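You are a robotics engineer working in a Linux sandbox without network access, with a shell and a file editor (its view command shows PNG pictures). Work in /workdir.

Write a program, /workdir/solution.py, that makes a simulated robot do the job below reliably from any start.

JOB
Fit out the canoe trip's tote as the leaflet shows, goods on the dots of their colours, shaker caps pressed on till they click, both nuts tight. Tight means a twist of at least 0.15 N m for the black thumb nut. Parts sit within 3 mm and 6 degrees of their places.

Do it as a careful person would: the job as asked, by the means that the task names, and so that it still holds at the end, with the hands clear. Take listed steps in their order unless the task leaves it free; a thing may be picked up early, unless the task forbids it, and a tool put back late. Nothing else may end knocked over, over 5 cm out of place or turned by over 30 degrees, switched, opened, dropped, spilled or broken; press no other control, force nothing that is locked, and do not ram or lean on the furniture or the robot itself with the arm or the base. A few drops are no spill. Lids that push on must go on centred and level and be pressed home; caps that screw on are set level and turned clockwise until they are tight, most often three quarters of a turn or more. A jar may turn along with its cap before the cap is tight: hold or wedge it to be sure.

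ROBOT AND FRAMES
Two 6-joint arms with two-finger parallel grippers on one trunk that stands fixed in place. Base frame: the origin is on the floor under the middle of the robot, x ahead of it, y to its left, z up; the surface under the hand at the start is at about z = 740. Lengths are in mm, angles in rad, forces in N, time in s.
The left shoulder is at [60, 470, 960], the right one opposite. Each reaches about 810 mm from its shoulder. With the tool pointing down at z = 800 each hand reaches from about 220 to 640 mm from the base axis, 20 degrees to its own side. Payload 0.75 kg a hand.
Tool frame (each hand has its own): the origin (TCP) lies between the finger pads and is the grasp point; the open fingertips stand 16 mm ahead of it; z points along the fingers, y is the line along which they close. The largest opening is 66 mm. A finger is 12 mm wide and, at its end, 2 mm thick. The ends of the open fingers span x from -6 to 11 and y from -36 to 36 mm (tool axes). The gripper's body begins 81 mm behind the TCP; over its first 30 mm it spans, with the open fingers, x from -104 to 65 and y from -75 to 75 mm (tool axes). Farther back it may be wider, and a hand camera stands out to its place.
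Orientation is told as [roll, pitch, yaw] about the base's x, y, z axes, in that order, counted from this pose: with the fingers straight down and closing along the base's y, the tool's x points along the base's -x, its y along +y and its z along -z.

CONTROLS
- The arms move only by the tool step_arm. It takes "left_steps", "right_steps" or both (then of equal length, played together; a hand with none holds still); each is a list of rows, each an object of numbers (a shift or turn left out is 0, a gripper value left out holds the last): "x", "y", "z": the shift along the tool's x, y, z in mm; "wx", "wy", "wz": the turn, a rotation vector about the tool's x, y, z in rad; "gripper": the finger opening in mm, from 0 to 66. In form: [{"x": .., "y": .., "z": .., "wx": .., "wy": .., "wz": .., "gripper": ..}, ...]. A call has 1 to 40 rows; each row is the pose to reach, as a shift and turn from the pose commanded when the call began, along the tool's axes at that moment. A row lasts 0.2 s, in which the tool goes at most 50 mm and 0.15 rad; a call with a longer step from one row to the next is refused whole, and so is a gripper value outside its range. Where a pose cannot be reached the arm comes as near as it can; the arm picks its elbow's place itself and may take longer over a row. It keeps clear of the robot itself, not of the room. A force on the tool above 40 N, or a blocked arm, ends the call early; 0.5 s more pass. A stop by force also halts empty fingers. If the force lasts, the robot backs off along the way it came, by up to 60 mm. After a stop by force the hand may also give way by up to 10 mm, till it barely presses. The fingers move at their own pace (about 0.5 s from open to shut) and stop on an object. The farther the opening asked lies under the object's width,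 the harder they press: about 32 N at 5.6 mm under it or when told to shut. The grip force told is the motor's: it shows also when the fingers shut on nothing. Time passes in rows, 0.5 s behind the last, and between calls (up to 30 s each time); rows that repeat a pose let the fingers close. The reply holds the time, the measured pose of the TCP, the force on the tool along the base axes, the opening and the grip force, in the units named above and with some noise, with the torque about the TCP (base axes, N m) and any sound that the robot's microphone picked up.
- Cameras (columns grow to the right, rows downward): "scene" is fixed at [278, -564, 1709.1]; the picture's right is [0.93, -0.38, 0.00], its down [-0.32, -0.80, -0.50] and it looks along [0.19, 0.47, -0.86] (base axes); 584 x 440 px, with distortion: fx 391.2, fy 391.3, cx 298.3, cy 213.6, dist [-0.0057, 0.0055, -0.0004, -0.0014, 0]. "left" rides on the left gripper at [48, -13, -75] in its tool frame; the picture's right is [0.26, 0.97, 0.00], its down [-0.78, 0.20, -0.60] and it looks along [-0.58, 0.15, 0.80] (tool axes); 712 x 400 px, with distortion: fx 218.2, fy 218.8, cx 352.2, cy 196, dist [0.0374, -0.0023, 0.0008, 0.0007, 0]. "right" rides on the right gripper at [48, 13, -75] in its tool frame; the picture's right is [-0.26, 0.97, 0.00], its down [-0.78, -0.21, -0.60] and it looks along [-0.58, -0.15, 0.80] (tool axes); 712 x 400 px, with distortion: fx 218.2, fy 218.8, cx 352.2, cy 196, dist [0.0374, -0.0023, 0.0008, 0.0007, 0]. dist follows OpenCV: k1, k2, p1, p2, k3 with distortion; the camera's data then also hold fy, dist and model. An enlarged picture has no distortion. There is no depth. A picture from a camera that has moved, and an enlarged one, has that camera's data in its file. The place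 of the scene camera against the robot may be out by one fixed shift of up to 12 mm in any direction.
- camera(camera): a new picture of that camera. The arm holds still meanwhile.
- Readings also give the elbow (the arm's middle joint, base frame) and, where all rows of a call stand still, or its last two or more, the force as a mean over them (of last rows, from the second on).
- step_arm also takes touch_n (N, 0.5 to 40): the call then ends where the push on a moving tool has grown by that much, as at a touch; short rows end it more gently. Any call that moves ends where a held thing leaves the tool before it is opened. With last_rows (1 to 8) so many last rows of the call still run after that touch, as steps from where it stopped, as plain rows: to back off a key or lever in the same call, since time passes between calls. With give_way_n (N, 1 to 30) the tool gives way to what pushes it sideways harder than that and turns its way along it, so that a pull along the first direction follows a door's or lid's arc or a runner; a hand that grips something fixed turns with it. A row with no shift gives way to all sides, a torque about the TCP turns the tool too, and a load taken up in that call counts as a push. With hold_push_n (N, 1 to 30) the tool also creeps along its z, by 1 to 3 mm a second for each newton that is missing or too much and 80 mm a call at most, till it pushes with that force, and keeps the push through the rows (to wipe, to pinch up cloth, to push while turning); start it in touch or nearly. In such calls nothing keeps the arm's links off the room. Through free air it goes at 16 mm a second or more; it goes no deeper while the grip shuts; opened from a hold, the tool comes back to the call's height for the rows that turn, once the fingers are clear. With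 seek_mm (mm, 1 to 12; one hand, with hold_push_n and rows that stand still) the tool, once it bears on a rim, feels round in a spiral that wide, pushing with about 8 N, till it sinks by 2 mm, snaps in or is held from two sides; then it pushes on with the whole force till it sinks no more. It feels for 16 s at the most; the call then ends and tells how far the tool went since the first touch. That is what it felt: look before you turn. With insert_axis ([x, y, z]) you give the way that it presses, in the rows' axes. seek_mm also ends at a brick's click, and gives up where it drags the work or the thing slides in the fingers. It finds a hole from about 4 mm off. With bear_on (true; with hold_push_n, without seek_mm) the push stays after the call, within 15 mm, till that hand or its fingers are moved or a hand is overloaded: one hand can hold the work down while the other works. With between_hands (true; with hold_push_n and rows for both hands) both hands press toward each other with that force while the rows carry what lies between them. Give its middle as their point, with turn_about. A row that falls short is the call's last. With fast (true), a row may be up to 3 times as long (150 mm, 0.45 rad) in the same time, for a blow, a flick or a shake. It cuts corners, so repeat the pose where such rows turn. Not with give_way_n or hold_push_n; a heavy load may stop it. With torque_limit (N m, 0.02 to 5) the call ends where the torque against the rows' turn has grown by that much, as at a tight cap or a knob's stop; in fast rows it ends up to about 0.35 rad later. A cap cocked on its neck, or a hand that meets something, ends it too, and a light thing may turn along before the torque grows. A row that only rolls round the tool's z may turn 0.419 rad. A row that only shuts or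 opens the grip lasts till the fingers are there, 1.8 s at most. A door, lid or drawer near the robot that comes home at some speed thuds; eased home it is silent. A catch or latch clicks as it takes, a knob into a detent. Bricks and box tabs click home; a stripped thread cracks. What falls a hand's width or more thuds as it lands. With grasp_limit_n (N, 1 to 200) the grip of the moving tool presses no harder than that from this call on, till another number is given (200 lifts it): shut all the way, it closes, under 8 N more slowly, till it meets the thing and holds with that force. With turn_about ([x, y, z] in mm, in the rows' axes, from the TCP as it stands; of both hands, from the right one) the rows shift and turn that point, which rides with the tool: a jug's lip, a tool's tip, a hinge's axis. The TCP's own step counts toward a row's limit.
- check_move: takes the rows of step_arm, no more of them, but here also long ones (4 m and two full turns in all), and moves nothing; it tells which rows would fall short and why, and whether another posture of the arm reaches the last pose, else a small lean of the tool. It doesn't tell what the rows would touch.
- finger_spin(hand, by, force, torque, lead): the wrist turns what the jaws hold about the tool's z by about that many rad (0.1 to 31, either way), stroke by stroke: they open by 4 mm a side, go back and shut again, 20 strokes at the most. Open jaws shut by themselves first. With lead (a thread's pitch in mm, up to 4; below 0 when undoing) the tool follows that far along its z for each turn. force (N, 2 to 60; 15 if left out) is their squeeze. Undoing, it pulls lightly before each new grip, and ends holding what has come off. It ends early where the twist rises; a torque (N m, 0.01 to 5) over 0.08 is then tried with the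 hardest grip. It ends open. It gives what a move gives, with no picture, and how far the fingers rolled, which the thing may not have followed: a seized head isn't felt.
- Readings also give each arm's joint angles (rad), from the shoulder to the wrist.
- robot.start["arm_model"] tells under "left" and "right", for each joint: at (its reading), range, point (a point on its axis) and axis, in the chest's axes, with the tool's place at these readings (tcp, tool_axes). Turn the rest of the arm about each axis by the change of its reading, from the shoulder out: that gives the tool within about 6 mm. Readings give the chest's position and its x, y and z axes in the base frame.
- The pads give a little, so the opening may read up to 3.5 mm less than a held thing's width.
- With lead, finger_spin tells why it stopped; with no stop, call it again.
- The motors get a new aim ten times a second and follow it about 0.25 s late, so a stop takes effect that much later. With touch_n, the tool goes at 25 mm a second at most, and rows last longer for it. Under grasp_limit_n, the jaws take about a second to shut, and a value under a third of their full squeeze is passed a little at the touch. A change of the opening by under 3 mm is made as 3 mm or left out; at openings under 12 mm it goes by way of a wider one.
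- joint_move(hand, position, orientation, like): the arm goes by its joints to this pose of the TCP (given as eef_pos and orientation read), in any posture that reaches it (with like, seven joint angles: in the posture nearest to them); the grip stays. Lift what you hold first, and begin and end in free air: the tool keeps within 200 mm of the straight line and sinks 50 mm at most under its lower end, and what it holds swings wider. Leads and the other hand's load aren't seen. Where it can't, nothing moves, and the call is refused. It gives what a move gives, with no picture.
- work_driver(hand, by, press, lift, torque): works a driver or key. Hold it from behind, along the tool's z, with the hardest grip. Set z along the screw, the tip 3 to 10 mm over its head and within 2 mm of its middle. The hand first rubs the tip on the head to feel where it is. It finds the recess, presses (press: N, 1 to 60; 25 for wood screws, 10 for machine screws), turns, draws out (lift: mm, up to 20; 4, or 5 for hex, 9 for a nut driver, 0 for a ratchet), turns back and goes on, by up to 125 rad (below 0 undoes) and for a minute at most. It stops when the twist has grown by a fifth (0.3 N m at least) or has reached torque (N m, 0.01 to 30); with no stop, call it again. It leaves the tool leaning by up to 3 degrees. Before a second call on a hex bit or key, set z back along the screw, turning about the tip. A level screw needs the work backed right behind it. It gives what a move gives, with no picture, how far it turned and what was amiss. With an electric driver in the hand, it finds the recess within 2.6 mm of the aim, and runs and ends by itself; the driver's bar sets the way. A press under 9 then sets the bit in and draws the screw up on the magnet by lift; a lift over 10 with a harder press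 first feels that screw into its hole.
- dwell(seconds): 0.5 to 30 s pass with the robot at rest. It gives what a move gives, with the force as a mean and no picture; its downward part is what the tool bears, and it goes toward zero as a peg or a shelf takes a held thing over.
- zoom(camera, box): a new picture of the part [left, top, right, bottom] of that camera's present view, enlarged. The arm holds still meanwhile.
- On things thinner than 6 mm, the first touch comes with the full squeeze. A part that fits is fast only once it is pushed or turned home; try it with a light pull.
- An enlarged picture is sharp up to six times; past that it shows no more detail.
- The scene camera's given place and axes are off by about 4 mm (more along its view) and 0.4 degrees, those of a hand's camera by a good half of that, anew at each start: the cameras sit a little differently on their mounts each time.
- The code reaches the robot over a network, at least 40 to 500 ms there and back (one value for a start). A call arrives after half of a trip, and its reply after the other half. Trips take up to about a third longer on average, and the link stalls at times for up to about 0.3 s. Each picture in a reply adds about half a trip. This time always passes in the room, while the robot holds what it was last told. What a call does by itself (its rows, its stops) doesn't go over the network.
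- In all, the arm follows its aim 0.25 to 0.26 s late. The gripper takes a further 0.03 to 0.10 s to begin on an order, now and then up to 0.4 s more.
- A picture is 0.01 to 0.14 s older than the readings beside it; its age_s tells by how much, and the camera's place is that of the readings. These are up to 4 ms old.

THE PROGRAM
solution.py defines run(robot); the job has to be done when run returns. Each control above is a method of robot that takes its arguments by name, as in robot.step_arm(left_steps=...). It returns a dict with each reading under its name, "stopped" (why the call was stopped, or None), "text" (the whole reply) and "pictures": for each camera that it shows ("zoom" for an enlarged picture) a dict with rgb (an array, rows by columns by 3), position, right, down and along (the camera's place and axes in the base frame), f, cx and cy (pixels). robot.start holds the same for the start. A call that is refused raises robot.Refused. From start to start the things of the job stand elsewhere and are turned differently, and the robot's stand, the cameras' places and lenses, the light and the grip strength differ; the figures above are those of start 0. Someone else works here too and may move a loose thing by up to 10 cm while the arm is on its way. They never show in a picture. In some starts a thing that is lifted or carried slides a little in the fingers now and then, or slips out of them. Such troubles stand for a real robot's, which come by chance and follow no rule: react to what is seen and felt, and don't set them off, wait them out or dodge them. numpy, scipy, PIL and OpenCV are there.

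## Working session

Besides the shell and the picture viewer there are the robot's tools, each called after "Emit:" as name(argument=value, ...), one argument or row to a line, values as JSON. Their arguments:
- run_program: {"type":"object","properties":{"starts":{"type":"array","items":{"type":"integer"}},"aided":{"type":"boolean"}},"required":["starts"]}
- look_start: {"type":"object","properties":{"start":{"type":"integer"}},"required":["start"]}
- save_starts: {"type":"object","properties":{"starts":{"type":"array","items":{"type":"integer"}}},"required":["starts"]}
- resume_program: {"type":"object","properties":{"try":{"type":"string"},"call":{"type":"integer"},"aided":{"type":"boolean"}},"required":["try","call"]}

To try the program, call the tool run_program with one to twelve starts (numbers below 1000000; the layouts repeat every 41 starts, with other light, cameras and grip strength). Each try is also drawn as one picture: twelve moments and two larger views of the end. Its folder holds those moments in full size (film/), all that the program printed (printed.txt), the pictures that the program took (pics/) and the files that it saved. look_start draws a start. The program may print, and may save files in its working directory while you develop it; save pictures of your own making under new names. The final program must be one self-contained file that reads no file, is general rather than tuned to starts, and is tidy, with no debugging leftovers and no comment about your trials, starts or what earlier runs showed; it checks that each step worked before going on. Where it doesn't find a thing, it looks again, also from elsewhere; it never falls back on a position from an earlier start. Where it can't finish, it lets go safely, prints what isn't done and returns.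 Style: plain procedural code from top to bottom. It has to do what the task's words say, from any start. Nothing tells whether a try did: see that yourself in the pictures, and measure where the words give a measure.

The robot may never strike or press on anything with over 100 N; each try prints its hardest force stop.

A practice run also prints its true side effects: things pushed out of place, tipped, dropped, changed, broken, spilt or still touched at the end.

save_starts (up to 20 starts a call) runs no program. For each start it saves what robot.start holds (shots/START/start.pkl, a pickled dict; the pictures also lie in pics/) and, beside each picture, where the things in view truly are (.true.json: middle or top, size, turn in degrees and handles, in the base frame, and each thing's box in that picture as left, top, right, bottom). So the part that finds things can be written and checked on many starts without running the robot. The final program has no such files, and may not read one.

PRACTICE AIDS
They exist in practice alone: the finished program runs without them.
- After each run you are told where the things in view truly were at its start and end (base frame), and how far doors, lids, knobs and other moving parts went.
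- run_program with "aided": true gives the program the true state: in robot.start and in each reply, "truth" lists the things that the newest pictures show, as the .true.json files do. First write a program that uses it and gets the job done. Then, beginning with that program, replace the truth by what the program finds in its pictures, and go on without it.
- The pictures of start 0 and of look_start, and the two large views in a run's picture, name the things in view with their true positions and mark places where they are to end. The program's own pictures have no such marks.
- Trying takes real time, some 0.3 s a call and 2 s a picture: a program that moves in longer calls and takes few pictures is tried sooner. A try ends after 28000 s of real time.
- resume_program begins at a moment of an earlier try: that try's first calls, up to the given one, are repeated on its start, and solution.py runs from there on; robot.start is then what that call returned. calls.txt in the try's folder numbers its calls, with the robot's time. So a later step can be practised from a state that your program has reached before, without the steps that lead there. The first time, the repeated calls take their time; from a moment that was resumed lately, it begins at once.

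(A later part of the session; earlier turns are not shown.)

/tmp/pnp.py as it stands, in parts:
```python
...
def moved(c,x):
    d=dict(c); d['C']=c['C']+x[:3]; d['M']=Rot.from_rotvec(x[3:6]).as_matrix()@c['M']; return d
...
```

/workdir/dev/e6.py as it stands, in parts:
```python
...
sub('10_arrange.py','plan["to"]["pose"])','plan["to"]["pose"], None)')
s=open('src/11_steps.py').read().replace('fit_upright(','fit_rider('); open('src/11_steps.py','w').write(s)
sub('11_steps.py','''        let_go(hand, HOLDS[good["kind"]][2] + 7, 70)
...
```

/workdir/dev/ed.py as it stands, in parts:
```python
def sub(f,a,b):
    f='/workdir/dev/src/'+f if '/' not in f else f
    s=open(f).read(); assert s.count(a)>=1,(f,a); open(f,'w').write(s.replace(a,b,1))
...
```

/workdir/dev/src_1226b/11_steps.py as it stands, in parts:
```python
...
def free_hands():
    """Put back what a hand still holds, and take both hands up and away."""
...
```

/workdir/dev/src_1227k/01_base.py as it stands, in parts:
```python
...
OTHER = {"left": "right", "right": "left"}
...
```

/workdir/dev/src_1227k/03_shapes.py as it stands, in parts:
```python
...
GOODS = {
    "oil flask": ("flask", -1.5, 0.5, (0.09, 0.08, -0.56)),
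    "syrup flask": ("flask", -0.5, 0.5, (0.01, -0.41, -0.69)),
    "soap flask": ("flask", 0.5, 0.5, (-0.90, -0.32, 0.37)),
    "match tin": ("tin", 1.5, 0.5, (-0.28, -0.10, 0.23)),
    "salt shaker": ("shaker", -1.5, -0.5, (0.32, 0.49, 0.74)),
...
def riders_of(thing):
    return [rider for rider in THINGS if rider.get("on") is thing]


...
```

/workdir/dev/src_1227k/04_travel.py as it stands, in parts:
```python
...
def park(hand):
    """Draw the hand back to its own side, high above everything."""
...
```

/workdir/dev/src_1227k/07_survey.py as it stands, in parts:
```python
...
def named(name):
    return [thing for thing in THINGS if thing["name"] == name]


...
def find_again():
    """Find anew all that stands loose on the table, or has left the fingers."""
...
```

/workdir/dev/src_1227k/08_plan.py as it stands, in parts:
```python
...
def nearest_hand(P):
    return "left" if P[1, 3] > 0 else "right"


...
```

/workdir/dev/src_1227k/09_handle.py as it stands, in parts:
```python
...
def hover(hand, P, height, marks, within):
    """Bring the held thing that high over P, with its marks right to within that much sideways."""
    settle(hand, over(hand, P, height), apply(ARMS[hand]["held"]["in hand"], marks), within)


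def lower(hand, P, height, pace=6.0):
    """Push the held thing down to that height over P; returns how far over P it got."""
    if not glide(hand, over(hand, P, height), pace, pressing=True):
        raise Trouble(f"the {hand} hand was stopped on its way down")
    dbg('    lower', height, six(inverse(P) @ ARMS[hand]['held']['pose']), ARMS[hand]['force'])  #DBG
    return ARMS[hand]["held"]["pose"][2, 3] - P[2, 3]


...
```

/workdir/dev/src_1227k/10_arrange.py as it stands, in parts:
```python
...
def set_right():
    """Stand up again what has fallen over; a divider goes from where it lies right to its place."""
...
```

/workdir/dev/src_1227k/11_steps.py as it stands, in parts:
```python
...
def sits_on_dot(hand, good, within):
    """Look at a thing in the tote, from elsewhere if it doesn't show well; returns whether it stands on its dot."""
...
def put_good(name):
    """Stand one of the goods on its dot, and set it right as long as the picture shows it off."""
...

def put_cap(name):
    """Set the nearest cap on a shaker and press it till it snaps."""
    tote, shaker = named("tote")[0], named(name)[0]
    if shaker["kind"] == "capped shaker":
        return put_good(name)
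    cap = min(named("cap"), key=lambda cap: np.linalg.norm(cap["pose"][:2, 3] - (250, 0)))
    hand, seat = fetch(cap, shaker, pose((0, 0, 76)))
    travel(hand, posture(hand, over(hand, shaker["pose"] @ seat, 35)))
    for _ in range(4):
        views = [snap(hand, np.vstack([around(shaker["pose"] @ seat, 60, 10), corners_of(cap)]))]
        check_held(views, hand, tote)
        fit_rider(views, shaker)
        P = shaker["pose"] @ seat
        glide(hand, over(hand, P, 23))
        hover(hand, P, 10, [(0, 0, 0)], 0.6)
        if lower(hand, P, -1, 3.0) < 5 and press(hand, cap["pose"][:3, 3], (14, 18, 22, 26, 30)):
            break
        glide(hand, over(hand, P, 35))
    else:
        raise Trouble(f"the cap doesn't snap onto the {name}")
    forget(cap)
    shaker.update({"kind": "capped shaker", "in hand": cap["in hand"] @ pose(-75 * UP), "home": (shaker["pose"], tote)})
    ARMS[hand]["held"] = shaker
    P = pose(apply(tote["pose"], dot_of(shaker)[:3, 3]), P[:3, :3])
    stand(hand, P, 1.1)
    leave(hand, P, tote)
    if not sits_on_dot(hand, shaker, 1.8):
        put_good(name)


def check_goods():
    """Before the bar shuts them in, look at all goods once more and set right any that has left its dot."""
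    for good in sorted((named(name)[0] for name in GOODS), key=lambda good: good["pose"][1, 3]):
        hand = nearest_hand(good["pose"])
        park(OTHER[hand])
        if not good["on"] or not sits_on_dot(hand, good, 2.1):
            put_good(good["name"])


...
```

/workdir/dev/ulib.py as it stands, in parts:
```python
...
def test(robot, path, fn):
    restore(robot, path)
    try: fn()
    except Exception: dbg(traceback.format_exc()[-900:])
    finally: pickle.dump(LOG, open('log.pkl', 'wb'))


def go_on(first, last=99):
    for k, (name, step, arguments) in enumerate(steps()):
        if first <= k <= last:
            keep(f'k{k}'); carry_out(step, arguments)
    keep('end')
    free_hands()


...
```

```bash
cd /workdir/runs; grep -l "doesn't snap" 0[3-7]*/printed.txt | while read f; do echo $f $(grep -c "doesn't snap" $f); done | head -30; echo; cd /workdir/dev; for r in 068 069 070 071 073; do for d in /workdir/runs/${r}_start*; do grep -h "rider .* shaker" $d/dbg.txt 2>/dev/null| awk -v d=$(basename $d) '{s=$0; sub(/.*shaker /,"",s); split(s,a," "); if (a[1]<0.5) print d, $0}' ; done; done | grep -v 073_ | cut -c1-140 | head -60
```

```text
057_start175/printed.txt 1
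073_start336/printed.txt 6
073_start338/printed.txt 5
073_start340/printed.txt 4
073_start344/printed.txt 2

068_start302 [557 1146s]     rider salt shaker 0.0 [0.0, 0.0, 0.0]
068_start302 [690 1391s]     rider pepper shaker 0.0 [0.0, 0.0, 0.0]
068_start303 [514 1141s]     rider cinnamon shaker 0.0 [0.0, 0.0, 0.0]
068_start304 [439 848s]     rider pepper shaker 0.0 [-1.38, 0.38, -0.0]
068_start304 [514 998s]     rider salt shaker 0.0 [0.0, 0.0, 0.0]
068_start305 [520 1095s]     rider salt shaker 0.0 [0.0, 0.0, 0.0]
068_start307 [1065 1736s]     rider pepper shaker 0.0 [0.0, 0.0, 0.0]
068_start310 [525 1030s]     rider salt shaker 0.0 [0.0, 0.0, 0.0]
071_start312 [541 1098s]     rider salt shaker 0.0 [0.0, 0.0, 0.0]
071_start313 [452 885s]     rider pepper shaker 0.0 [0.0, 0.0, 0.0]
071_start313 [473 923s]     rider pepper shaker 0.49 [0.21, 0.66, 0.07]
071_start315 [507 1012s]     rider pepper shaker 0.24 [-2.84, -2.47, -0.06]
071_start315 [509 1018s]     rider pepper shaker 0.22 [-1.24, 1.4, -0.01]
071_start315 [630 1232s]     rider salt shaker 0.0 [0.0, 0.0, 0.0]
071_start323 [659 1346s]     rider salt shaker 0.0 [0.0, 0.0, 0.0]
071_start323 [692 1412s]     rider chili shaker 0.0 [0.0, 0.0, 0.0]
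```

```bash
cd /workdir/dev; sed -n 360,400p /workdir/runs/073_start338/dbg.txt | cut -c1-190; echo; sed -n 300,345p /workdir/runs/073_start344/dbg.txt | cut -c1-190
```

```text
[681 1318s]     settle right 2 0.56 [-0.55]
[682 1320s]   gripped cap 46.1 [-0.13, 0.12, 1.14, -0.03, 0.15, -0.07]
[685 1328s]     held cap [0.81, 123.0] 0.75 slid [-0.49, -0.17, 0.31, 0.01, 0.66, 0.01] base [-0.21, -0.22, 0.28, -0.02, 0.03, -0.06]
[685 1328s]     rider cinnamon shaker 0.72 [2.42, 5.01, 0.01] 7
[694 1347s]     settle right 8 0.85 [0.03]
[695 1348s]     lower -1 [-4.36, 0.94, 7.42, 0.06, 1.12, -0.51] [2.7, 4.3, 8.8]
[697 1350s]     held cap [0.84, 130.0] 0.76 slid [0.01, -0.01, -0.12, 0.01, -0.94, 0.01] base [0.12, 0.29, 0.38, -0.0, 0.02, 0.01]
[697 1350s]     rider cinnamon shaker 0.59 [5.05, 1.55, 0.0] 7
[703 1362s]     settle right 5 0.25 [-1.31]
[704 1364s]     lower -1 [-3.5, -0.6, 7.77, 0.16, 0.78, -0.1] [-1.5, -2.5, 5.5]
[706 1365s]     held cap [0.87, 130.0] 0.77 slid [-0.04, -0.03, 0.04, 0.04, -0.17, 0.02] base [-0.33, 0.08, 0.28, -0.06, 0.1, 0.03]
[706 1365s]     rider cinnamon shaker 0.57 [5.38, 1.21, 0.0] 7
[720 1395s]     settle right 13 1.03 [0.95]
[721 1397s]     lower -1 [-4.05, -0.28, 7.97, 0.28, 1.31, -0.08] [1.9, 3.0, 7.2]
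[723 1398s]     held cap [0.88, 124.0] 0.79 slid [-0.04, 0.01, 0.06, 0.05, -0.59, 0.03] base [0.19, -0.16, 0.34, -0.08, 0.06, 0.02]
[723 1398s]     rider cinnamon shaker 0.64 [2.19, 5.79, 0.0] 7
[723 1398s] TROUBLE the right hand can't reach along its line ['carry_out', 'put_cap', 'glide']
[723 1398s] KEEP trouble722
[724 1398s]     held cap [0.88, 150.0] 0.0 slid [-0.04, 0.07, -0.0, -0.0, -2.3, -0.0] base [-0.04, 0.07, -0.0, -0.0, -2.3, -0.0]
[727 1410s]     held cap [0.93, 137.0] 0.0 slid [0.65, 0.64, -1.53, -0.06, 0.88, -0.04] base [0.65, 0.64, -1.53, -0.06, 0.88, -0.04]
[729 1415s]     settle right 2 0.88 [-0.24]
[730 1416s]     lower -3 [0.63, -0.27, 0.94, -0.06, -0.06, 0.03] [-2.8, -4.2, 10.4]
[776 1475s]     search bar 0.0 [0.7200000286102295]
[776 1475s]     search cap 0.0 [0.8100000023841858, 0.7799999713897705, 0.7400000095367432]
[776 1475s]     search nut 0.0 [0.6700000166893005, 0.6499999761581421]
[776 1475s] plan cap right 1.5 36.0 False [425.88, 116.27, 824.41]
[778 1487s]     fit cap 0.79 164 moved [0.78, 1.16, 0.28, 0.04, -0.01, -0.0]
[782 1495s]     settle right 3 0.28 [0.54]
[783 1497s]   gripped cap 46.2 [-0.11, -0.57, 0.36, 0.11, 0.31, 0.02]
[786 1506s]     held cap [0.93, 130.0] 0.78 slid [-0.18, -0.09, 0.21, -0.02, 0.73, -0.02] base [-0.24, 0.27, 0.26, -0.1, 0.07, 0.03]
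[786 1506s]     rider cinnamon shaker 0.0 [0.0, 0.0, 0.0] 7
[795 1525s]     settle right 8 0.48 [-0.37]
[796 1526s]     lower -1 [-2.98, 1.55, 7.92, 0.23, 0.84, -0.44] [0.2, 0.6, 4.7]
[798 1528s]     held cap [0.94, 135.0] 0.78 slid [-0.22, -0.07, 0.05, 0.01, 0.32, 0.01] base [-0.09, 0.27, 0.43, -0.12, 0.05, 0.02]
[798 1528s]     rider cinnamon shaker 0.0 [0.0, 0.0, 0.0] 7
[801 1533s]     settle right 2 0.28 [-0.2]
[802 1535s]     lower -1 [-2.36, 0.59, 7.71, 0.2, 0.85, 0.05] [-0.5, -2.2, 5.2]
[804 1536s]     held cap [0.95, 138.0] 0.78 slid [0.15, 0.03, -0.09, -0.03, 0.25, -0.02] base [-0.24, -0.13, 0.34, -0.12, 0.08, -0.03]
[804 1536s]     rider cinnamon shaker 0.57 [-2.62, -3.86, -0.0] 7
[812 1553s]     settle right 7 0.3 [-0.04]
[813 1554s]     lower -1 [-3.38, 0.72, 7.9, 0.39, 1.12, -0.12] [4.0, 3.4, 8.4]

[553 1208s]   on dot pepper shaker 0.79
[553 1208s] KEEP k14
[553 1208s] plan cap right 0.95 24.0 False [362.17, 102.41, 824.47]
[555 1216s]     fit cap 0.75 146 moved [-0.24, 1.01, 1.16, -0.01, -0.0, -0.0]
[558 1222s]     settle right 2 0.15 [-0.62]
[559 1224s]   gripped cap 46.4 [-0.35, 0.61, 1.2, 0.25, 0.11, -0.14]
[562 1234s]     held cap [0.86, 130.0] 0.78 slid [-0.95, -0.01, 0.99, 0.02, 0.55, 0.01] base [0.12, -0.45, -0.32, -0.09, 0.29, 0.05]
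[562 1234s]     rider cinnamon shaker 0.71 [2.39, -3.35, -0.0] 7
[567 1245s]     settle right 4 0.69 [1.28]
[568 1247s]     lower -1 [-2.0, -1.44, 8.08, -0.3, 0.78, 0.15] [-2.3, -4.4, 6.8]
[570 1248s]     held cap [0.82, 132.0] 0.79 slid [0.07, -0.05, -0.0, 0.05, 0.22, 0.02] base [0.1, 0.14, -0.44, -0.12, 0.27, 0.03]
[570 1248s]     rider cinnamon shaker 0.69 [2.73, 5.53, 0.0] 7
[576 1262s]     settle right 5 0.77 [0.38]
[577 1264s]     lower -1 [-2.02, -2.07, 6.59, -0.03, 0.44, -0.03] [-3.3, -8.3, 4.9]
[579 1266s]     held cap [0.74, 123.0] 0.77 slid [-0.11, 0.09, 0.74, -0.03, -0.88, -0.01] base [-0.19, -0.08, -0.19, -0.15, 0.24, 0.04]
[579 1266s]     rider cinnamon shaker 0.67 [0.93, -1.16, 0.0] 1
[589 1289s]     settle right 9 0.91 [-0.87]
[590 1290s]     lower -1 [-2.26, -2.37, 3.71, -0.35, 0.53, 0.45] [1.2, 1.5, 5.5]
[591 1292s]     press 14 [-0.2, -0.93, -1.67] [1.9, 2.4, 16.3]
[592 1294s]     press 18 [-0.22, -0.86, -1.99] [2.3, 2.9, 20.5]
[593 1296s]     press 22 [-1.82, -1.94, -7.81] [5.9, 8.8, 21.7]
[594 1298s]     press 26 [-3.59, -3.31, -11.26] [4.4, 5.5, 22.1]
[595 1300s]     press 30 [-5.68, -5.73, -16.23] [6.1, 8.6, 26.2]
[598 1304s]     held cap [0.18, 134.0] 0.7 slid [1.04, 0.03, -1.05, 0.01, -0.22, 0.01] base [-0.09, 0.39, -0.21, -0.12, 0.26, 0.03]
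[598 1304s]     held cap [0.53, 159.0] 0.74 slid [6.01, -0.56, -7.22, -0.15, 7.13, -0.1] base [-0.01, 0.01, -0.21, -0.11, 0.26, -0.01]
[598 1304s]     rider cinnamon shaker 0.0 [0.0, 0.0, 0.0] 7
[598 1304s] TROUBLE the right hand can't reach along its line ['carry_out', 'put_cap', 'glide']
[598 1304s] KEEP trouble597
[599 1304s]     held cap [0.4, 175.0] 0.0 slid [-0.09, 0.07, 0.06, -0.05, -0.47, -0.01] base [-0.09, 0.07, 0.06, -0.05, -0.47, -0.01]
[599 1304s]     held cap [0.4, 175.0] 0.0 slid [-0.06, 0.07, -0.05, -0.11, -0.56, -0.03] base [0.03, -0.0, -0.11, -0.06, -0.09, -0.02]
[599 1304s] TROUBLE the cap doesn't show in the fingers ['free_hands', 'put_back', 'bring_round', 'check_held']
[648 1386s]     search bar 0.0 [0.7200000286102295]
[648 1386s]     search cap 0.0 [0.66, 0.77, 0.75]
[648 1386s]     search nut 0.0 [0.699999988079071, 0.6700000166893005]
[650 1394s]     closely cap 0.6899999976158142 162 [494.52, -418.08, 740.55, -1.61, 0.32, -0.0]
[650 1394s]     closely cap 0.44999998807907104 194 [494.42, -418.11, 751.45, 179.83, 0.0, 1.28]
[650 1394s] plan cap left 1.62 36.0 False [368.25, 102.22, 825.76]
[653 1404s]     fit cap 0.53 237 moved [-1.93, 1.97, 0.79, 0.06, -0.1, 0.0]
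[657 1413s]     settle left 3 0.08 [0.29]
[658 1415s]   gripped cap 46.0 [-0.99, 0.12, -0.14, 0.15, -0.21, -0.09]
[661 1423s]     held cap [0.65, 143.0] 0.63 slid [0.29, -0.23, 0.51, -0.01, -0.07, -0.0] base [0.19, -0.53, -0.06, -0.21, 0.12, -0.05]
[661 1423s]     rider cinnamon shaker 0.79 [-2.26, 2.72, -0.09] 1
[667 1437s]     settle left 5 0.54 [0.6]
[668 1439s]     lower -1 [1.18, -1.65, 8.12, -0.21, -1.11, -0.5] [-2.3, 2.1, 12.0]
[670 1440s]     held cap [0.67, 147.0] 0.74 slid [-0.13, -0.07, 0.23, -0.01, 0.26, 0.01] base [-0.21, 0.01, -0.13, -0.07, 0.2, 0.18]
[670 1440s]     rider cinnamon shaker 0.71 [-0.1, -0.26, 0.14] 1
```

```bash
cd /workdir/dev; cp src_1227j/09_handle.py src/09_handle.py; diff -r src src_1227j && echo same; cat u72.py; cat ulib.py | head -60; grep -n "def find_again" -A75 src/07_survey.py | head -150
```

```text
same


def run(robot): test(robot, '/workdir/runs/068_start301/k11.pkl', lambda: go_on(11, 12))


def restore(robot, path):
    wake(robot)
    arms, things = pickle.load(open(path, 'rb'))[:2]
    for h in HANDS:
        for k in ('trim', 'stand', 'bias', 'looks', 'held'): ARMS[h][k] = arms[h][k]
    THINGS[:] = things
    STATE['calls'] = -1
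    note(robot.start)
    for h in HANDS:
        restart(h)
        if np.abs(arms[h]['q'] - ARMS[h]['q']).max() < 0.01: ARMS[h].update(aim=arms[h]['aim'], slack=arms[h]['slack'])
        else: dbg('state differs', h)


def keep(name):
    pickle.dump((ARMS, THINGS, STATE['calls']), open(name + '.pkl', 'wb')); dbg('KEEP', name)


def test(robot, path, fn):
    restore(robot, path)
    try: fn()
    except Exception: dbg(traceback.format_exc()[-900:])
    finally: pickle.dump(LOG, open('log.pkl', 'wb'))


def go_on(first, last=99):
    for k, (name, step, arguments) in enumerate(steps()):
        if first <= k <= last:
            keep(f'k{k}'); carry_out(step, arguments)
    keep('end')
    free_hands()


whole_run = run
def run(robot):
    try: whole_run(robot)
    except Exception: dbg(traceback.format_exc()[-900:]); print('CRASH')
    finally: pickle.dump(LOG, open('log.pkl', 'wb'))
371:def find_again():
372-    """Find anew all that stands loose on the table, or has left the fingers."""
373-    views = survey_views(0)
374-    for thing in loose_things():
375-        lose(thing)
376-    for thing in named("tote") + named("rack"):
377-        if (thing["kind"] == "tote" or riders_of(thing)) and refine(thing, views) < 0.4:
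378-            lose(thing)
379-    survey(views)
380-
381-
```

```bash
cd /workdir/dev; cat src/10_arrange.py
```

```text
# ---------------------------------------------------------------- bringing the tote within reach

LOW = ("bar", "cap", "nut")


def off_tote(points, W):
    """How far the points stay from the tote at W, seen from above."""
    x, y, _ = np.abs(apply(inverse(W), points)).T
    return np.minimum(np.hypot(np.maximum(x - 139.5, 0), np.maximum(y - 73.5, 0)),
                      np.hypot(np.maximum(x - 153.5, 0), np.maximum(y - 13, 0))).min()


def in_the_way(thing, P, stops, spare=0.0):
    """Whether the thing at P would be touched by the tote on its way, or lie too near it for the hand in the end."""
    points = apply(P, skin_of(thing))
    return (any(off_tote(points, W) < 14 + spare for W in stops[1:])
            or thing["kind"] in LOW and off_tote([P[:3, 3]], stops[-1]) < 66 + spare)


def stops_to(W):
    return [between(named("tote")[0]["pose"], W, t) for t in np.linspace(0, 1, 8)]


def blockers_of(stops):
    return [thing for thing in loose_things() if in_the_way(thing, thing["pose"], stops)]


def drag_grip(stops):
    """The hand and the grip on a long wall with which the tote can be slid through the stops, or None."""
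    tote = named("tote")[0]
    solids = solids_of(all_but(THINGS, tote, *blockers_of(stops)))
    choices = [(lean, x, y, turn) for lean in np.radians(range(-30, 31, 10)) for x in (-95, -45, -20, 20, 45, 95)
               for y in (-68.5, 68.5) for turn in (0.0, math.pi)]
    for lean, x, y, turn in sorted(choices, key=lambda choice: choice[0] ** 2 + (choice[1] / 250) ** 2):
        grip = flat(x, y, turn, 0.0) @ grip_at(0, 40, lean)
        if gap(apply(grip, skin_of({"kind": "left palm"})), solids_of([dict(tote, pose=np.eye(4))])) < 8:
            continue
        for hand in HANDS:
            tools = [W @ grip for W in stops]
            tools = [shifted(tools[0], 60 * UP), *tools, shifted(tools[-1], 60 * UP)]
            path = [joints_for(hand, T, 0.08) for T in tools]
            if (all(q is not None for q in path) and np.abs(np.diff(path, axis=0)).max() < 0.8
                    and all(min(room_for(arm_parts(hand, q, 30.0)[:3], solids), off_base(hand, q)) > 8 for q in path)):
                return hand, grip
    return None


def work_cost(W, sources, limit):
    """How awkward the hardest steps would be with the tote a little beyond W; more than limit if they can't be done."""
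    tote = dict(named("tote")[0], pose=shifted(W, (6, 0, 0)))
    goods = [{"kind": kind, "pose": tote["pose"] @ pose(dot)} for (kind, *_), dot in zip(GOODS.values(), DOTS)]
    around_it = [tote] + named("leaflet")
    jobs = [("nut", flat(x, 0, 0, POST + 16)) for x in (-STUD_X, STUD_X)]
    jobs += [("short divider", flat(-np.sign(W[1, 0]) * PITCH, 0, math.pi / 2, FLOOR)),
             ("long divider", flat(0, 0, 0, FLOOR))]
    targets = [seat_site({"kind": kind}, tote, seat, around_it) for kind, seat in jobs + [("bar", flat(0, 0, 0, POST))]]
    targets += [seat_site(good, tote, pose(dot), around_it + goods)
                for good, dot in zip(goods, DOTS) if dot[1] * W[0, 1] > 0]
    total = 0.0
    for target in targets:
        plan = best_carry(sources.get(target["thing"]["kind"], target), target, limit - total)
        if plan is None:
            return limit + 1
        total += plan["cost"]
    return total


def work_place():
    """The pose for the tote that makes the job easiest, counting the trouble of getting it there."""
    now, edge_x = named("tote")[0]["pose"], named("table")[0]["pose"][0, 3]
    square = math.copysign(math.pi / 2, yaw_of(now))
    fixed = np.vstack([apply(thing["pose"], skin_of(thing))
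                       for thing in named("rack") + named("leaflet") + named("long divider")])
    sources = {name: source_of(named(name)[0]) for name in ("long divider", "short divider")}
    places = [flat(edge_x + x, y, square + turn) for x in range(95, 270, 20) for y in range(-70, 111, 20)
              for turn in np.radians((0, -12, -24, 12))]
    choices = [(0.4 * len(blockers_of(stops_to(now))), now)]
    for W in places:
        studs = apply(W, [(-STUD_X, 0, 0), (STUD_X, 0, 0)])
        if (max(min(np.linalg.norm((stud - SHOULDER[hand])[:2]) for hand in HANDS) for stud in studs) < 550
                and on_table(apply(W, skin_of({"kind": "tote"})), 15, 430)):
            stops = stops_to(W)
            if all(off_tote(fixed, stop) > 10 for stop in stops[2:]):
                choices.append((0.5 + 0.4 * len(blockers_of(stops)) + np.linalg.norm(W[:3, 3] - now[:3, 3]) / 1000, W))
    limit, best = 9.0, None
    for bother, W in sorted(choices, key=lambda choice: choice[0] + np.linalg.norm(choice[1][:2, 3] - (390, 50)) / 100):
        cost = bother + work_cost(W, sources, limit - bother) if bother < limit else limit
        if cost < limit and (W is now or drag_grip(stops_to(W))):
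            limit, best = cost, W
    if best is None:
        raise Trouble("there is no place for the tote where the hands reach all of it")
    dbg('work place', len(choices), limit, best[:2, 3], math.degrees(yaw_of(best)), best is now)  #DBG
    return best


def aside_plan(thing, stops, neighbours):
    """The best carry of a thing to a free spot out of the tote's way and far from the neighbours."""
    source, among = source_of(thing), [dict(named("tote")[0], pose=stops[-1])]
    target = seat_site(thing, among[0], flat(0, 0, z=POST), among)
    spots = [P for P in free_spots(thing) if not in_the_way(thing, P, stops, 8.0)
             and all(np.linalg.norm(P[:3, 3] - other["pose"][:3, 3]) > 250 for other in neighbours)]
    spots.sort(key=lambda P: np.linalg.norm(P[:3, 3] - thing["pose"][:3, 3])
               + 5 * min(beyond(hand, P) for hand in HANDS))
    best, limit = None, 6.0
    for number, P in enumerate(spots[:80]):
        spot = site(thing, P, None)
        plan = best_carry(source, spot, limit - 0.02 * number)
        onward = plan and (best_carry(spot, target, limit - plan["cost"]) if thing["kind"] == "bar" else {"cost": 0.0})
        if onward:
            best, limit = plan, plan["cost"] + onward["cost"] + 0.02 * number
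    if best is None:
        raise Trouble(f"there is no room to put the {thing['name']} aside")
    return best


def move_aside(thing, stops, *neighbours):
    plan = aside_plan(thing, stops, neighbours)
    dbg('aside', thing['name'], plan['hand'], plan['cost'], six(plan['grip']), six(plan['to']['pose']))  #DBG
    take(thing, plan)
    set_down(plan["hand"], plan["to"]["pose"], None)


def drag_tote(W):
    """Slide the tote over the table to W by one of its long walls."""
    tote = named("tote")[0]
    found = drag_grip(stops_to(W))
    if found is None:
        raise Trouble("no hand can slide the tote")
    hand, grip = found
    dbg('drag', hand, six(grip))  #DBG
    grasp(tote, hand, grip, 30.0, 60.0, 10.0)
    path = [posture(hand, over(hand, stop, 1.5)) for stop in stops_to(W)]
    went = sweep(hand, path, 8.0) and sweep(hand, path[-1:], 4.0) and sweep(hand, path[-1:], 4.0)
    level(tote)
    dbg('   dragged to', six(inverse(W) @ tote['pose']), ARMS[hand]['force'])  #DBG
    let_go(hand, 36.0, 60.0)
    if not went:
        raise Trouble("the tote doesn't slide")
    watch(hand, apply(tote["pose"], DOTS), 0 * UP)
    view = snap(hand, corners_of(tote))
    which, places = find_dots(view, tote["pose"][:3, 3], 50, yaw_of(tote["pose"]) + np.radians(range(-24, 25, 4)))
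    if len(which) >= 4:
        tote["pose"] = laid_on(DOTS[which], places)
    fit_standing([view], tote)
    dbg('   is at', six(inverse(W) @ tote['pose']))  #DBG


def arrange():
    """Bring the tote to where the hands reach all of it, and move aside what is in its way."""
    tote, W = named("tote")[0], work_place()
    for _ in range(10):
        goal = tote["pose"] if off_by(tote, W, [(-STUD_X, 0, 0), (STUD_X, 0, 0)])[0] < 10 else W
        blockers = blockers_of(stops_to(goal))
        hemmed = next((thing for thing in blockers if not can_take(thing)), None)
        if hemmed:
            side = apply(inverse(tote["pose"]), hemmed["pose"][:3, 3])[1]
            goal = tote["pose"] @ pose((0, -math.copysign(20, side), 0))
            blockers = [thing for thing in blockers_of(stops_to(goal)) if off_tote(corners_of(thing), goal) < 6]
        if blockers:
            move_aside(blockers[0], stops_to(goal))
        elif goal is tote["pose"]:
            return
        else:
            drag_tote(goal)


# ---------------------------------------------------------------- bringing loose things within reach

def tip_grip(thing, hand):
    """The grip with the very fingertips that comes least short of a far thing's middle, and by how much."""
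    place = source_of(thing)
    for short in range(10):
        for lean in np.radians(range(50, 70)):
            grip = pose((-short, 0, HOLDS[thing["kind"]][1][-1]), pointing_down(0.0, lean)) @ pose((-3, 0, -16))
            q = joints_for(hand, thing["pose"] @ grip)
            if q is not None and room_at(place, hand, q) > 4.5:
                return grip, short
    raise Trouble(f"no hand can reach the {thing['name']}")


def draw_nearer(thing):
    """Pinch a thing at the end of the arm's reach, and draw it in just over the table, tipping it a little."""
    hand, place = nearest_hand(thing["pose"]), source_of(thing)
    out = outward(hand, thing["pose"])
    thing["pose"] = flat(*thing["pose"][:2, 3], out)
    stands = [joints_for(hand, thing["pose"] @ grip_at(-back, HOLDS[thing["kind"]][3] + 25, 1.05))
              for back in range(0, 60, 5)]
    if all(q is None for q in stands):
        raise Trouble(f"no hand can reach the {thing['name']}")
    travel(hand, next(q for q in stands if q is not None))
    fit_standing([snap(hand, corners_of(thing), 15)], thing, 4.0)
    grip, short = tip_grip(thing, hand)
    dbg('tip grip', short, six(grip), thing['pose'][:3, 3])  #DBG
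    grasp(thing, hand, grip, OPEN, place["rise"], math.sqrt(HOLDS[thing["kind"]][2] ** 2 - 4 * short ** 2))
    P = thing["pose"]
    thing["home"] = (P, None)
    spots = [P @ pose((-back, 0, 24 * tilt), rot_y(tilt)) for back in range(45, 0, -5) for tilt in (0, 0.04, 0.08)]
    nearer = next((N for N in spots if gap(apply(N, skin_of(thing)), place["finger solids"]) > 6
                   and all(joints_for(hand, over(hand, N, height), -0.06) is not None for height in (-2, 6))), P)
    lift(hand, 6)
    sweep(hand, [posture(hand, over(hand, nearer, 6))], 5.0)
    lower(hand, nearer, -2, 3.0)
    leave(hand, P, None)


def look_closely(thing):
    """Look at a thing that has fallen from near, to tell its top from its foot and whether it is askew."""
    hand, middle = nearest_hand(thing["pose"]), middle_of(thing)
    park(OTHER[hand])
    points = apply(middle, 1.3 * (skin_of(thing)[::7] - HOLDS[thing["kind"]][3] / 2 * UP)) + 3 * UP
    watch(hand, points, middle[:3, 1] if "divider" in thing["kind"] else UP, 200.0)
    views = [snap(hand, corners_of(thing), 40)]
    starts, tries = [thing["pose"]] + [upside_down(thing)] * (thing["kind"] != "bar"), []
    if thing["name"] in GOODS and lies(thing):
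        forget(thing)
        starts = [either_way(thing, thing["pose"], views)[1]]
        THINGS.append(thing)
    for thing["pose"] in starts:
        share, count = fit_askew(views, thing, 2.0)
        sunk = max(0.0, TABLE - 3 - corners_of(thing)[:, 2].min())
        tries.append(((share - 0.3) * count / (1 + (sunk / 5) ** 2), share, thing["pose"]))
        dbg('    closely', thing['name'], share, count, six(thing['pose']))  #DBG
    _, share, thing["pose"] = max(tries, key=lambda entry: entry[0])
    if share < 0.4:
        raise Trouble(f"the {thing['name']} isn't where it seemed to be")
    thing["askew"] = "divider" in thing["kind"] or tilt_of(thing["pose"]) > 0.06 or thing["pose"][2, 3] > TABLE + 4


def pick_up(thing, places=()):
    """Lift a thing that lies askew, in whatever grip a hand can get on it; returns that hand."""
    for _ in range(4):
        plan = pick_plan(thing, None, places)
        if plan:
            hand, grip, opening, width = plan
            dbg('pick up', thing['name'], hand, six(grip), width, six(thing['pose'] @ grip))  #DBG
            grasp(thing, hand, grip, opening, APPROACH, width)
            lift(hand, 60)
            return hand
        make_way(thing)
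    raise Trouble(f"no hand gets at the {thing['name']}")


def set_right():
    """Stand up again what has fallen over; a divider goes from where it lies right to its place."""
    for thing in loose_things():
        if thing.get("askew"):
            look_closely(thing)
        if thing.get("askew") and "divider" not in thing["kind"]:
            put_back(pick_up(thing))


def make_way(thing):
    """Where no hand can carry a thing: lay the bar elsewhere, move a neighbour aside, or draw the thing nearer.

    A wooden thing that is still hemmed in counts as askew from then on, so that any grip will do.
    """
    stops = stops_to(named("tote")[0]["pose"])
    if can_take(thing):
        if thing["kind"] != "bar":
            raise Trouble(f"no hand can bring the {thing['name']} to its place")
        return move_aside(thing, stops)
    for other in all_but(loose_things(), thing):
        near = np.linalg.norm(other["pose"][:3, 3] - thing["pose"][:3, 3]) < 250
        if near and not other.get("askew") and can_take(other) and can_take(thing, other):
            return move_aside(other, stops, thing)
    if thing.get("on") or thing.get("askew"):
        raise Trouble(f"no hand can reach the {thing['name']}")
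    if thing["kind"] in ROUND:
        return draw_nearer(thing)
    thing["askew"] = True


def fetch(thing, base, seat):
    """Bring the thing into a hand that can take it to its seat; returns that hand and the seat as turned for it."""
    for _ in range(7):
        target = seat_site(thing, base, seat)
        if thing.get("askew"):
            hand, P, _ = bring_round(pick_up(thing, [target]), [target])
            return hand, inverse(base["pose"]) @ P
        plan = next_carry(thing, target)
        if plan is None:
            make_way(thing)
            continue
        dbg('plan', thing['name'], plan['hand'], plan['cost'], 180 - math.degrees(tilt_of(plan['grip'])), plan['onto'] is not target, plan['to']['pose'][:3, 3])  #DBG
        turned = inverse(base["pose"]) @ plan["to"]["pose"]
        take(thing, plan)
        if plan["onto"] is target:
            return plan["hand"], turned
        set_down(plan["hand"], plan["to"]["pose"], plan["onto"]["base"])
    raise Trouble(f"the {thing['name']} doesn't get to its place")
```

```bash
cd /workdir/dev; sed -n 175,370p src/07_survey.py
```

```text
        poses.append([T] * len(wanted))
    dbg('    search', kind, floor, np.array([max(row) for row in scores]))  #DBG
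    for thing in adopt(wanted, scores, poses, least, named("tote")[0] if floor else None):
        refine(thing, views)


def either_way(thing, T, views, asides=(0,)):
    """Fit a good that lies near T, with its top toward either end; returns the best score and pose.

    It is looked for all along its axis, and at these distances beside that.
    """
    trial = dict(thing, pose=T)
    views = best_views(trial, views)
    for step, sides in ((11, asides), (6, (0,))):
        tries = []
        for start in (trial["pose"], upside_down(trial)):
            for along, aside in itertools.product(range(-45, 46, step), sides):
                trial["pose"] = start @ pose((0, aside, along))
                tries.append((refine(trial, views), trial["pose"]))
        share, trial["pose"] = max(tries, key=lambda entry: entry[0])
    dbg('    either way', thing['name'], share, 'other', max(s for s, P in tries if P[:3, 2] @ trial['pose'][:3, 2] < 0), footing(trial)[:2, 3], trial['pose'][:2, 2], colour_miss(thing["name"], colour_of(trial, views)))  #DBG
    return share - 0.6 * max(0.0, colour_miss(thing["name"], colour_of(trial, views)) - 0.2), trial["pose"]


def search_fallen(views, maps, least):
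    """Look for the missing goods lying on their sides on the table."""
    wanted, tries = [thing for thing in MISSING if thing["name"] in GOODS], []
    pattern = {24: np.vstack([edge((-42, y, 0), (42, y, 0)) for y in (-25.5, 25.5)]
                             + [edge((x, -20, 0), (x, 20, 0)) for x in (-42, 42)])}
    taken = all_but(THINGS, *named("table"))
    for _, P in matches(maps, views, pattern, np.radians(range(0, 180, 5)), 80) if wanted else ():
        trial = {"kind": "shaker", "pose": on_its_side("shaker", P)}
        core = apply(trial["pose"], 0.8 * skin_of(trial) + 8 * UP)
        if len(tries) < len(wanted) + 6 and on_table([P[:3, 3]], -10, 690) and gap(core, solids_of(taken)) > 0:
            tries.append([either_way(thing, on_its_side(thing["kind"], P), views, (-20, -10, 0, 10, 20))
                          for thing in wanted])
            if max(score for score, _ in tries[-1]) > least:
                taken.append(trial)
    for thing in adopt(wanted, [[score for score, _ in row] for row in tries],
                       [[T for _, T in row] for row in tries], least, None) if tries else ():
        thing["askew"] = True


def wood_map(views, z, corner, cells):
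    """Where the views show the reddish wood of the dividers in the plane z over the table, from -1 to 1."""
    total, count = 0, 0.7
    for view in views:
        image, seen = plan_view(view, TABLE + z, corner, cells, CELL)
        here, all_over = (2 * np.log((part[..., 0] + 8) / (part[..., 2] + 8))
                          for part in (image, toned(view)[::8, ::8]))
        total, count = total + seen * np.tanh((here - np.percentile(all_over, 20) - 0.75) / 0.2), count + seen
    return total / count


def rectangles(views, near, half, breadth):
    """The frames in which a wooden rectangle, lying any way round near a place, fits the pictures best."""
    rng, cell, corner = np.random.default_rng(5), np.array([CELL, CELL, 5.0]), np.array([*(near[:2] - 260), TABLE])
    edges, wood = (np.array([layer(views, z, corner, (260, 260)) for z in range(0, 125, 5)]).T
                   for layer in (edge_map, wood_map))
    x, y, _ = apply(inverse(named("table")[0]["pose"]), np.mgrid[:260, :260, :1].T[0] * cell + corner).T
    wood[(x < 10) | (x > 680) | (np.abs(y) > 640)] = -0.5
    for planes, middle, radius in zip(*solids_of(all_but(THINGS, *named("table")))):
        box = tuple(slice(*np.clip((mid + np.array([-6 - radius, radius + 6]) - low) / step, 0, size).astype(int))
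                    for mid, low, step, size in zip(middle, corner, cell, edges.shape))
        depth = ((np.moveaxis(np.mgrid[box], 0, -1) * cell + corner) @ planes[:, :3].T + planes[:, 3]).max(-1)
        edges[box][depth < 5] = 0
        wood[box] = np.minimum(wood[box], np.select([depth < 0, depth < 5], [-2, 0], 1))
    rim = edge(*[(x * half, y * breadth, 0) for x, y in ((-1, -1), (1, -1), (1, 1), (-1, 1), (-1, -1))])
    rim = rim[::len(rim) // 40]
    guesses, spread = np.array([[*near[:2], TABLE + 30, 0, 0, 0]]), np.array([70, 70, 20, 9, 0.2, 9])
    for blur, count, keep in ((5, 120000, 2000), (4, 60000, 600), (3, 30000, 200), (2, 20000, 80), (1.5, 15000, 16)):
        trials = np.vstack([guesses, rng.choice(guesses, count) + spread * rng.normal(size=(count, 6))])
        axes = Rotation.from_euler("ZYX", trials[:, 3:]).as_matrix()
        outer, inner = ((rim[:, :3] * shrink @ axes.transpose(0, 2, 1) + trials[:, None, :3] - corner) / cell
                        for shrink in (1.0, (0.9, 0.6, 0.0)))
        field = gaussian_filter(edges, (blur / CELL, blur / CELL, 0)) * blur / 2
        on_rim, within = (volume.take(np.ravel_multi_index(np.rint(points).astype(int).T, volume.shape, "clip").T)
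                          for volume, points in ((field, outer), (wood, inner)))
        score = ((0.4 * within - (on_rim * ((axes[:, 0] - 1j * axes[:, 1]) @ rim[:, 3:].T) ** 2).real).mean(1)
                 + 0.15 * np.minimum(0, outer[..., 2].min(1)))
        order = np.argsort(-score)
        order = order[np.sort(np.unique(trials[order, :3] // (36 / blur), axis=0, return_index=True)[1])][:keep]
        guesses, spread = trials[order], blur * np.array([1.2, 1.2, 1, 1.5 / half, 1.5 / half, 1.5 / breadth])
    return [pose(trials[k, :3], axes[k]) for k in order]


def fit_askew(views, thing, doubt):
    """Fit a thing that may lie any way round; returns the share of its edge points that were found and their number."""
    turn = doubt * np.array([0.7, 0.7, 0.0] if thing["kind"] in ROUND else [1.5, 0.5, 0.5])
    return fit(views, [thing], [loose(thing, doubt, turn, middle_of(thing))])[0]


def strange_places(views, near):
    """The places around near where the views show something other than the table and the known things."""
    corner, total, count = near[:2] - 300, 0, 1.5
    points = np.column_stack([np.mgrid[:120, :120].T.reshape(-1, 2) * 5.0 + corner, np.full(120 * 120, TABLE + 24)])
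    solids = solids_of(all_but(THINGS, *named("table")), 3.0)
    for view in views:
        eye, (image, seen) = view["pose"][:3, 3], plan_view(view, TABLE + 24, corner, (120, 120), 5.0)
        behind = eye + (points - eye) * (eye[2] - TABLE) / (eye[2] - TABLE - 24)
        x, y, _ = apply(inverse(named("table")[0]["pose"]), behind).T
        seen &= (~hidden(behind, eye, solids) & (x > 5) & (x < 600) & (np.abs(y) < 645)).reshape(seen.shape)
        if seen.any():
            colour = 2 * np.log(image + 8)
            colour = seen[..., None] * (colour - np.median(colour[seen], axis=0))
            colour -= cv2.resize(median_filter(colour[1::3, 1::3], (9, 9, 1)), (120, 120))
            colour -= 0.5 * colour.mean(2, keepdims=True)
            total, count = total + seen * np.minimum(1, np.linalg.norm(colour, axis=2) / 0.3), count + seen
    field = gaussian_filter(total / count, 2.5) / (1 + ((points - near) ** 2).sum(1).reshape(120, 120) / 400 ** 2)
    peaks = np.flatnonzero(field == cv2.dilate(field, np.ones((15, 15))))
    STATE['field'] = field  #DBG
    return points[peaks[np.argsort(-field.flat[peaks])[:4]]]


def guesses_for(thing, views):
    """Frames in which the middle of a fallen thing might lie."""
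    kind, near = thing["kind"], thing["pose"][:3, 3]
    if kind in SPANS:
        return [T for P in rectangles(views, near, *SPANS[kind]) for quarter in (range(4) if kind == "bar" else (1, 3))
                for T in [P @ pose(axes=rot_x(quarter * math.pi / 2))] if kind != "bar" or T[2, 2] > -0.3]
    _, _, width, top, _ = HOLDS[kind]
    return [pose((x, y, TABLE + (width * math.sin(tilt) + top * abs(math.cos(tilt))) / 2), rot_z(turn) @ rot_y(tilt))
            for x, y, _ in strange_places(views, near) for tilt in np.linspace(0, math.pi, 9)
            for turn in np.linspace(0, 2 * math.pi, 1 + int(15 * math.sin(tilt)), endpoint=False)]


def merit_of(trial, views, doubt):
    """Fit a guess at a fallen thing; it loses by sinking into things, by floating and by copying a known thing."""
    put(trial, shifted(trial["pose"], max(0.0, TABLE - corners_of(trial)[:, 2].min()) * UP))
    share = overall(fit_askew(best_views(trial, views, 4), trial, doubt))
    points = apply(trial["pose"], skin_of(trial))
    room = gaps(points, solids_of(all_but(THINGS, *named("table"))))
    astray = abs(min(room.min(), points[:, 2].min() - TABLE))
    miss = colour_miss(trial["name"], colour_of(trial, views)) if trial["kind"] in ROUND else 0.0
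    return share - np.maximum(0.0, (astray - 3, (room < 6).mean() - 0.3, miss - 0.25)) @ (0.03, 0.8, 0.6)


def search_askew(thing, views):
    """Look for a thing near where it has fallen, lying or leaning any way round."""
    trials = [dict(thing, pose=T @ pose(-HOLDS[thing["kind"]][3] / 2 * UP)) for T in guesses_for(thing, views)]
    trials += [dict(thing, pose=shifted(thing["pose"], -fall * UP))
               for fall in np.arange(0, thing["pose"][2, 3] - TABLE + 8, 8)]
    for doubt, keep in ((4.0 if thing["kind"] in SPANS else 9.0, 24), (4.0, 8), (2.0, 1)):
        for trial in trials:
            trial["score"] = merit_of(trial, views, doubt)
        trials.sort(key=lambda trial: -trial["score"])
        if keep == 1: dbg('    askew', thing['name'], [(round(float(t['score']), 2), middle_of(t)[:3, 3].round().tolist(), round(math.degrees(tilt_of(t['pose'])))) for t in trials[:3]])  #DBG
        del trials[keep:]
    if adopt([thing], [trials[0]["score"]], [[trials[0]["pose"]]], 0.7 if thing["kind"] in SPANS else 0.55, None):
        thing["askew"] = True


def new_thing(name, kind=None):
    return {"kind": kind or name, "name": name, "pose": flat(0, 0)}


def named(name):
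    return [thing for thing in THINGS if thing["name"] == name]


def survey(views):
    """Find the missing things on the table or in the tote, with more pictures from elsewhere while some don't show."""
    for attempt in range(3):
        views, maps = views + (survey_views(attempt) if attempt else []), {}
        for least in (0.52, 0.36):
            for kind in YAWS:
                floors = [0.0]
                if kind in ROUND and named("tote") and riders_of(named("tote")[0]):
                    floors += {round(P[2, 3] - TABLE) for P in perches()} if kind in ("cap", "nut") else [FLOOR]
                for floor in floors:
                    if any(thing["kind"] == kind for thing in MISSING):
                        search(kind, views, maps, least, floor)
            if any("in hand" in thing for thing in THINGS + MISSING):
                search_fallen(views, maps, least + 0.08)
                for thing in [thing for thing in MISSING if thing["kind"] in HOLDS]:
                    if thing.get("askew", False) == (least > 0.5):
                        search_askew(thing, views)
        if not MISSING:
            return


def find_all():
    """Find everything that the job needs, and what stands around it."""
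    rack = new_thing("rack")
    for y in RACK_ROWS:
        THINGS.append(dict(new_thing("short divider" if y else "long divider"), on=rack, pose=flat(0, y, z=TABLE + 8)))
    MISSING.extend([new_thing("table"), new_thing("leaflet"), rack, new_thing("bar")])
    MISSING.extend(new_thing(name, kind) for name, (kind, *_) in GOODS.items())
    MISSING.extend(new_thing(name) for name in ["cap"] * 4 + ["nut"] * 2)
    survey(survey_views(0))


def loose_things():
    return [thing for thing in THINGS if thing["kind"] in HOLDS and not thing.get("on")]
```

```bash
cd /workdir/dev; cat > p27.py <<'EOF'
from ed import *
f = 'src/11_steps.py'
sub(f, '''def put_cap(name):
    """Set the nearest cap on a shaker and press it till it snaps."""
    tote, shaker = named("tote")[0], named(name)[0]
    if shaker["kind"] == "capped shaker":
        return put_good(name)
''', '''def check_good(good):
    """Look at one of the goods once more, and set it right if it has left its dot."""
    hand = nearest_hand(good["pose"])
    park(OTHER[hand])
    if not good["on"] or not sits_on_dot(hand, good, 2.1):
        put_good(good["name"])


def put_cap(name):
    """Set the nearest cap on a shaker and press it till it snaps; a shaker that was pushed on in vain may have moved."""
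    tote, shaker = named("tote")[0], named(name)[0]
    if shaker["kind"] == "capped shaker":
        return put_good(name)
    if (shaker.get("pushed on") or not shaker["on"]) and not riders_of(shaker):
        check_good(shaker)
''')
sub(f, '''        hover(hand, P, 10, [(0, 0, 0)], 0.6)
        if lower(hand, P, -1, 3.0) < 5 and''', '''        hover(hand, P, 10, [(0, 0, 0)], 0.6)
        shaker["pushed on"] = True
        if lower(hand, P, -1, 3.0) < 5 and''')
sub(f, '''    """Before the bar shuts them in, look at all goods once more and set right any that has left its dot."""
    for good in sorted((named(name)[0] for name in GOODS), key=lambda good: good["pose"][1, 3]):
        hand = nearest_hand(good["pose"])
        park(OTHER[hand])
        if not good["on"] or not sits_on_dot(hand, good, 2.1):
            put_good(good["name"])
''', '''    """Check all goods before the bar shuts them in."""
    for good in sorted((named(name)[0] for name in GOODS), key=lambda good: good["pose"][1, 3]):
        check_good(good)
''')
sub(f, '''    """Set the nearest cap on a shaker and press it till it snaps; a shaker that was pushed on in vain may have moved."""''',
 '''    """Set the nearest cap on a shaker and press it till it snaps; after a vain push the shaker may have moved."""''')
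EOF
python3 p27.py; grep -n "def riders_of" -A6 src/*.py; grep -n "def adopt" -A22 src/07_survey.py; grep -n "def perches" -A10 src/*.py; grep -n "def lose" -A12 src/*.py
cat > u73.py <<'EOF'


def again(k, name):
    named(name)[0]['pushed on'] = True
    free_hands(); find_again(); set_right()
    go_on(k, k)


def run(robot): test(robot, '/workdir/runs/073_start336/trouble539.pkl', lambda: again(15, 'salt shaker'))
EOF
./build.sh "ulib.py u73.py"; grep -n "KEEP\|TROUBLE" /workdir/runs/073_start344/dbg.txt | tail -12 | cut -c1-150; grep -n "^53[89]\|^54[01]" /workdir/runs/073_start336/calls.txt | cut -c1-120
```

```text
src/03_shapes.py:230:def riders_of(thing):
src/03_shapes.py-231-    return [rider for rider in THINGS if rider.get("on") is thing]
src/03_shapes.py-232-
src/03_shapes.py-233-
src/03_shapes.py-234-def put(thing, T):
src/03_shapes.py-235-    """Give a thing a new pose; what stands on it goes along."""
src/03_shapes.py-236-    for rider in riders_of(thing):
145:def adopt(wanted, scores, poses, least, base):
146-    """Share out the places among the missing things by their scores; returns the things that got one."""
147-    scores, found = np.reshape(scores, (-1, len(wanted))), []
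148-    for row, column in zip(*linear_sum_assignment(scores, maximize=True)):
149-        if scores[row, column] > least:
150-            found.append(wanted[column])
151-            put(wanted[column], poses[row][column])
152-            wanted[column]["on"] = base
153-    THINGS.extend(found)
154-    MISSING[:] = all_but(MISSING, *found)
155-    return found
156-
157-
158-def search(kind, views, maps, least, floor):
159-    """Look for the missing things of one kind at that height over the table."""
160-    wanted, scores, poses = [thing for thing in MISSING if thing["kind"] == kind], [], []
161-    most, step = YAWS[kind]
162-    yaws = yaw_of(wanted[0]["pose"]) + np.radians(np.arange(-most, most + step / 2, step))
163-    pattern = {z + floor: rows for z, rows in pattern_of(wanted[0]).items()}
164-    for score, T in matches(maps, views, pattern, yaws, len(wanted) + 24):
165-        T = shifted(T, floor * UP)
166-        if score <= least or len(poses) >= len(wanted) + 2 or kind != "table" and not has_room(wanted[0], T):
167-            continue
src/08_plan.py:176:def perches():
src/08_plan.py-177-    """Flat tops in the tote, on which a cap or a nut may wait for the other hand."""
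src/08_plan.py-178-    tops = {"capped shaker": (0,), "tin": (0,), "bar": (-50, 0, 50)}
src/08_plan.py-179-    return [pose(apply(rider["pose"], (x, 0, HOLDS[rider["kind"]][3])))
src/08_plan.py-180-            for rider in riders_of(named("tote")[0]) for x in tops.get(rider["kind"], ())]
src/08_plan.py-181-
src/08_plan.py-182-
src/08_plan.py-183-def on_table(points, near, far):
src/08_plan.py-184-    """Whether the points lie over the table, between these distances from its front edge."""
src/08_plan.py-185-    x, y, _ = apply(inverse(named("table")[0]["pose"]), points).T
src/08_plan.py-186-    return x.min() > near and x.max() < far and np.abs(y).max() < 625
src/03_shapes.py:203:def lose(thing):
src/03_shapes.py-204-    forget(thing)
src/03_shapes.py-205-    MISSING.append(thing)
src/03_shapes.py-206-
src/03_shapes.py-207-
src/03_shapes.py-208-def lies(thing):
src/03_shapes.py-209-    return thing["pose"][2, 2] < 0.5
src/03_shapes.py-210-
src/03_shapes.py-211-
src/03_shapes.py-212-def middle_of(thing):
src/03_shapes.py-213-    return thing["pose"] @ pose(HOLDS[thing["kind"]][3] / 2 * UP)
src/03_shapes.py-214-
src/03_shapes.py-215-
2900 ../solution.py
357:[696 1491s] KEEP trouble695
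393:[796 1684s] TROUBLE the cap doesn't snap onto the cinnamon shaker ['carry_out', 'put_cap']
394:[796 1684s] KEEP trouble795
397:[797 1684s] TROUBLE the cap doesn't show in the fingers ['free_hands', 'put_back', 'bring_round', 'check_held']
413:[858 1793s] TROUBLE the cap isn't in the fingers ['carry_out', 'put_cap', 'fetch', 'take', 'grasp']
414:[858 1793s] KEEP trouble857
423:[911 1881s] TROUBLE the cap isn't in the fingers ['carry_out', 'put_cap', 'fetch', 'take', 'grasp']
424:[911 1881s] KEEP trouble910
433:[964 1970s] TROUBLE the cap isn't in the fingers ['carry_out', 'put_cap', 'fetch', 'take', 'grasp']
434:[964 1970s] KEEP trouble963
443:[1020 2066s] TROUBLE the cap isn't in the fingers ['carry_out', 'put_cap', 'fetch', 'take', 'grasp']
444:[1020 2066s] KEEP trouble1019
538:538 1086.4 s step_arm
539:539 1088.1 s step_arm
540:540 1089.5 s step_arm
541:541 1089.8 s zoom
```

```bash
cd /workdir/dev; cat > p28.py <<'EOF'
from ed import *
f = 'src/11_steps.py'
sub(f, '''    if (shaker.get("pushed on") or not shaker["on"]) and not riders_of(shaker):
''', '''    if not shaker["on"] or shaker.get("pushed on") and not any(cap["on"] for cap in named("cap")):
''')
EOF
python3 p28.py; ./build.sh "ulib.py u73.py"
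```

```text
2900 ../solution.py
```

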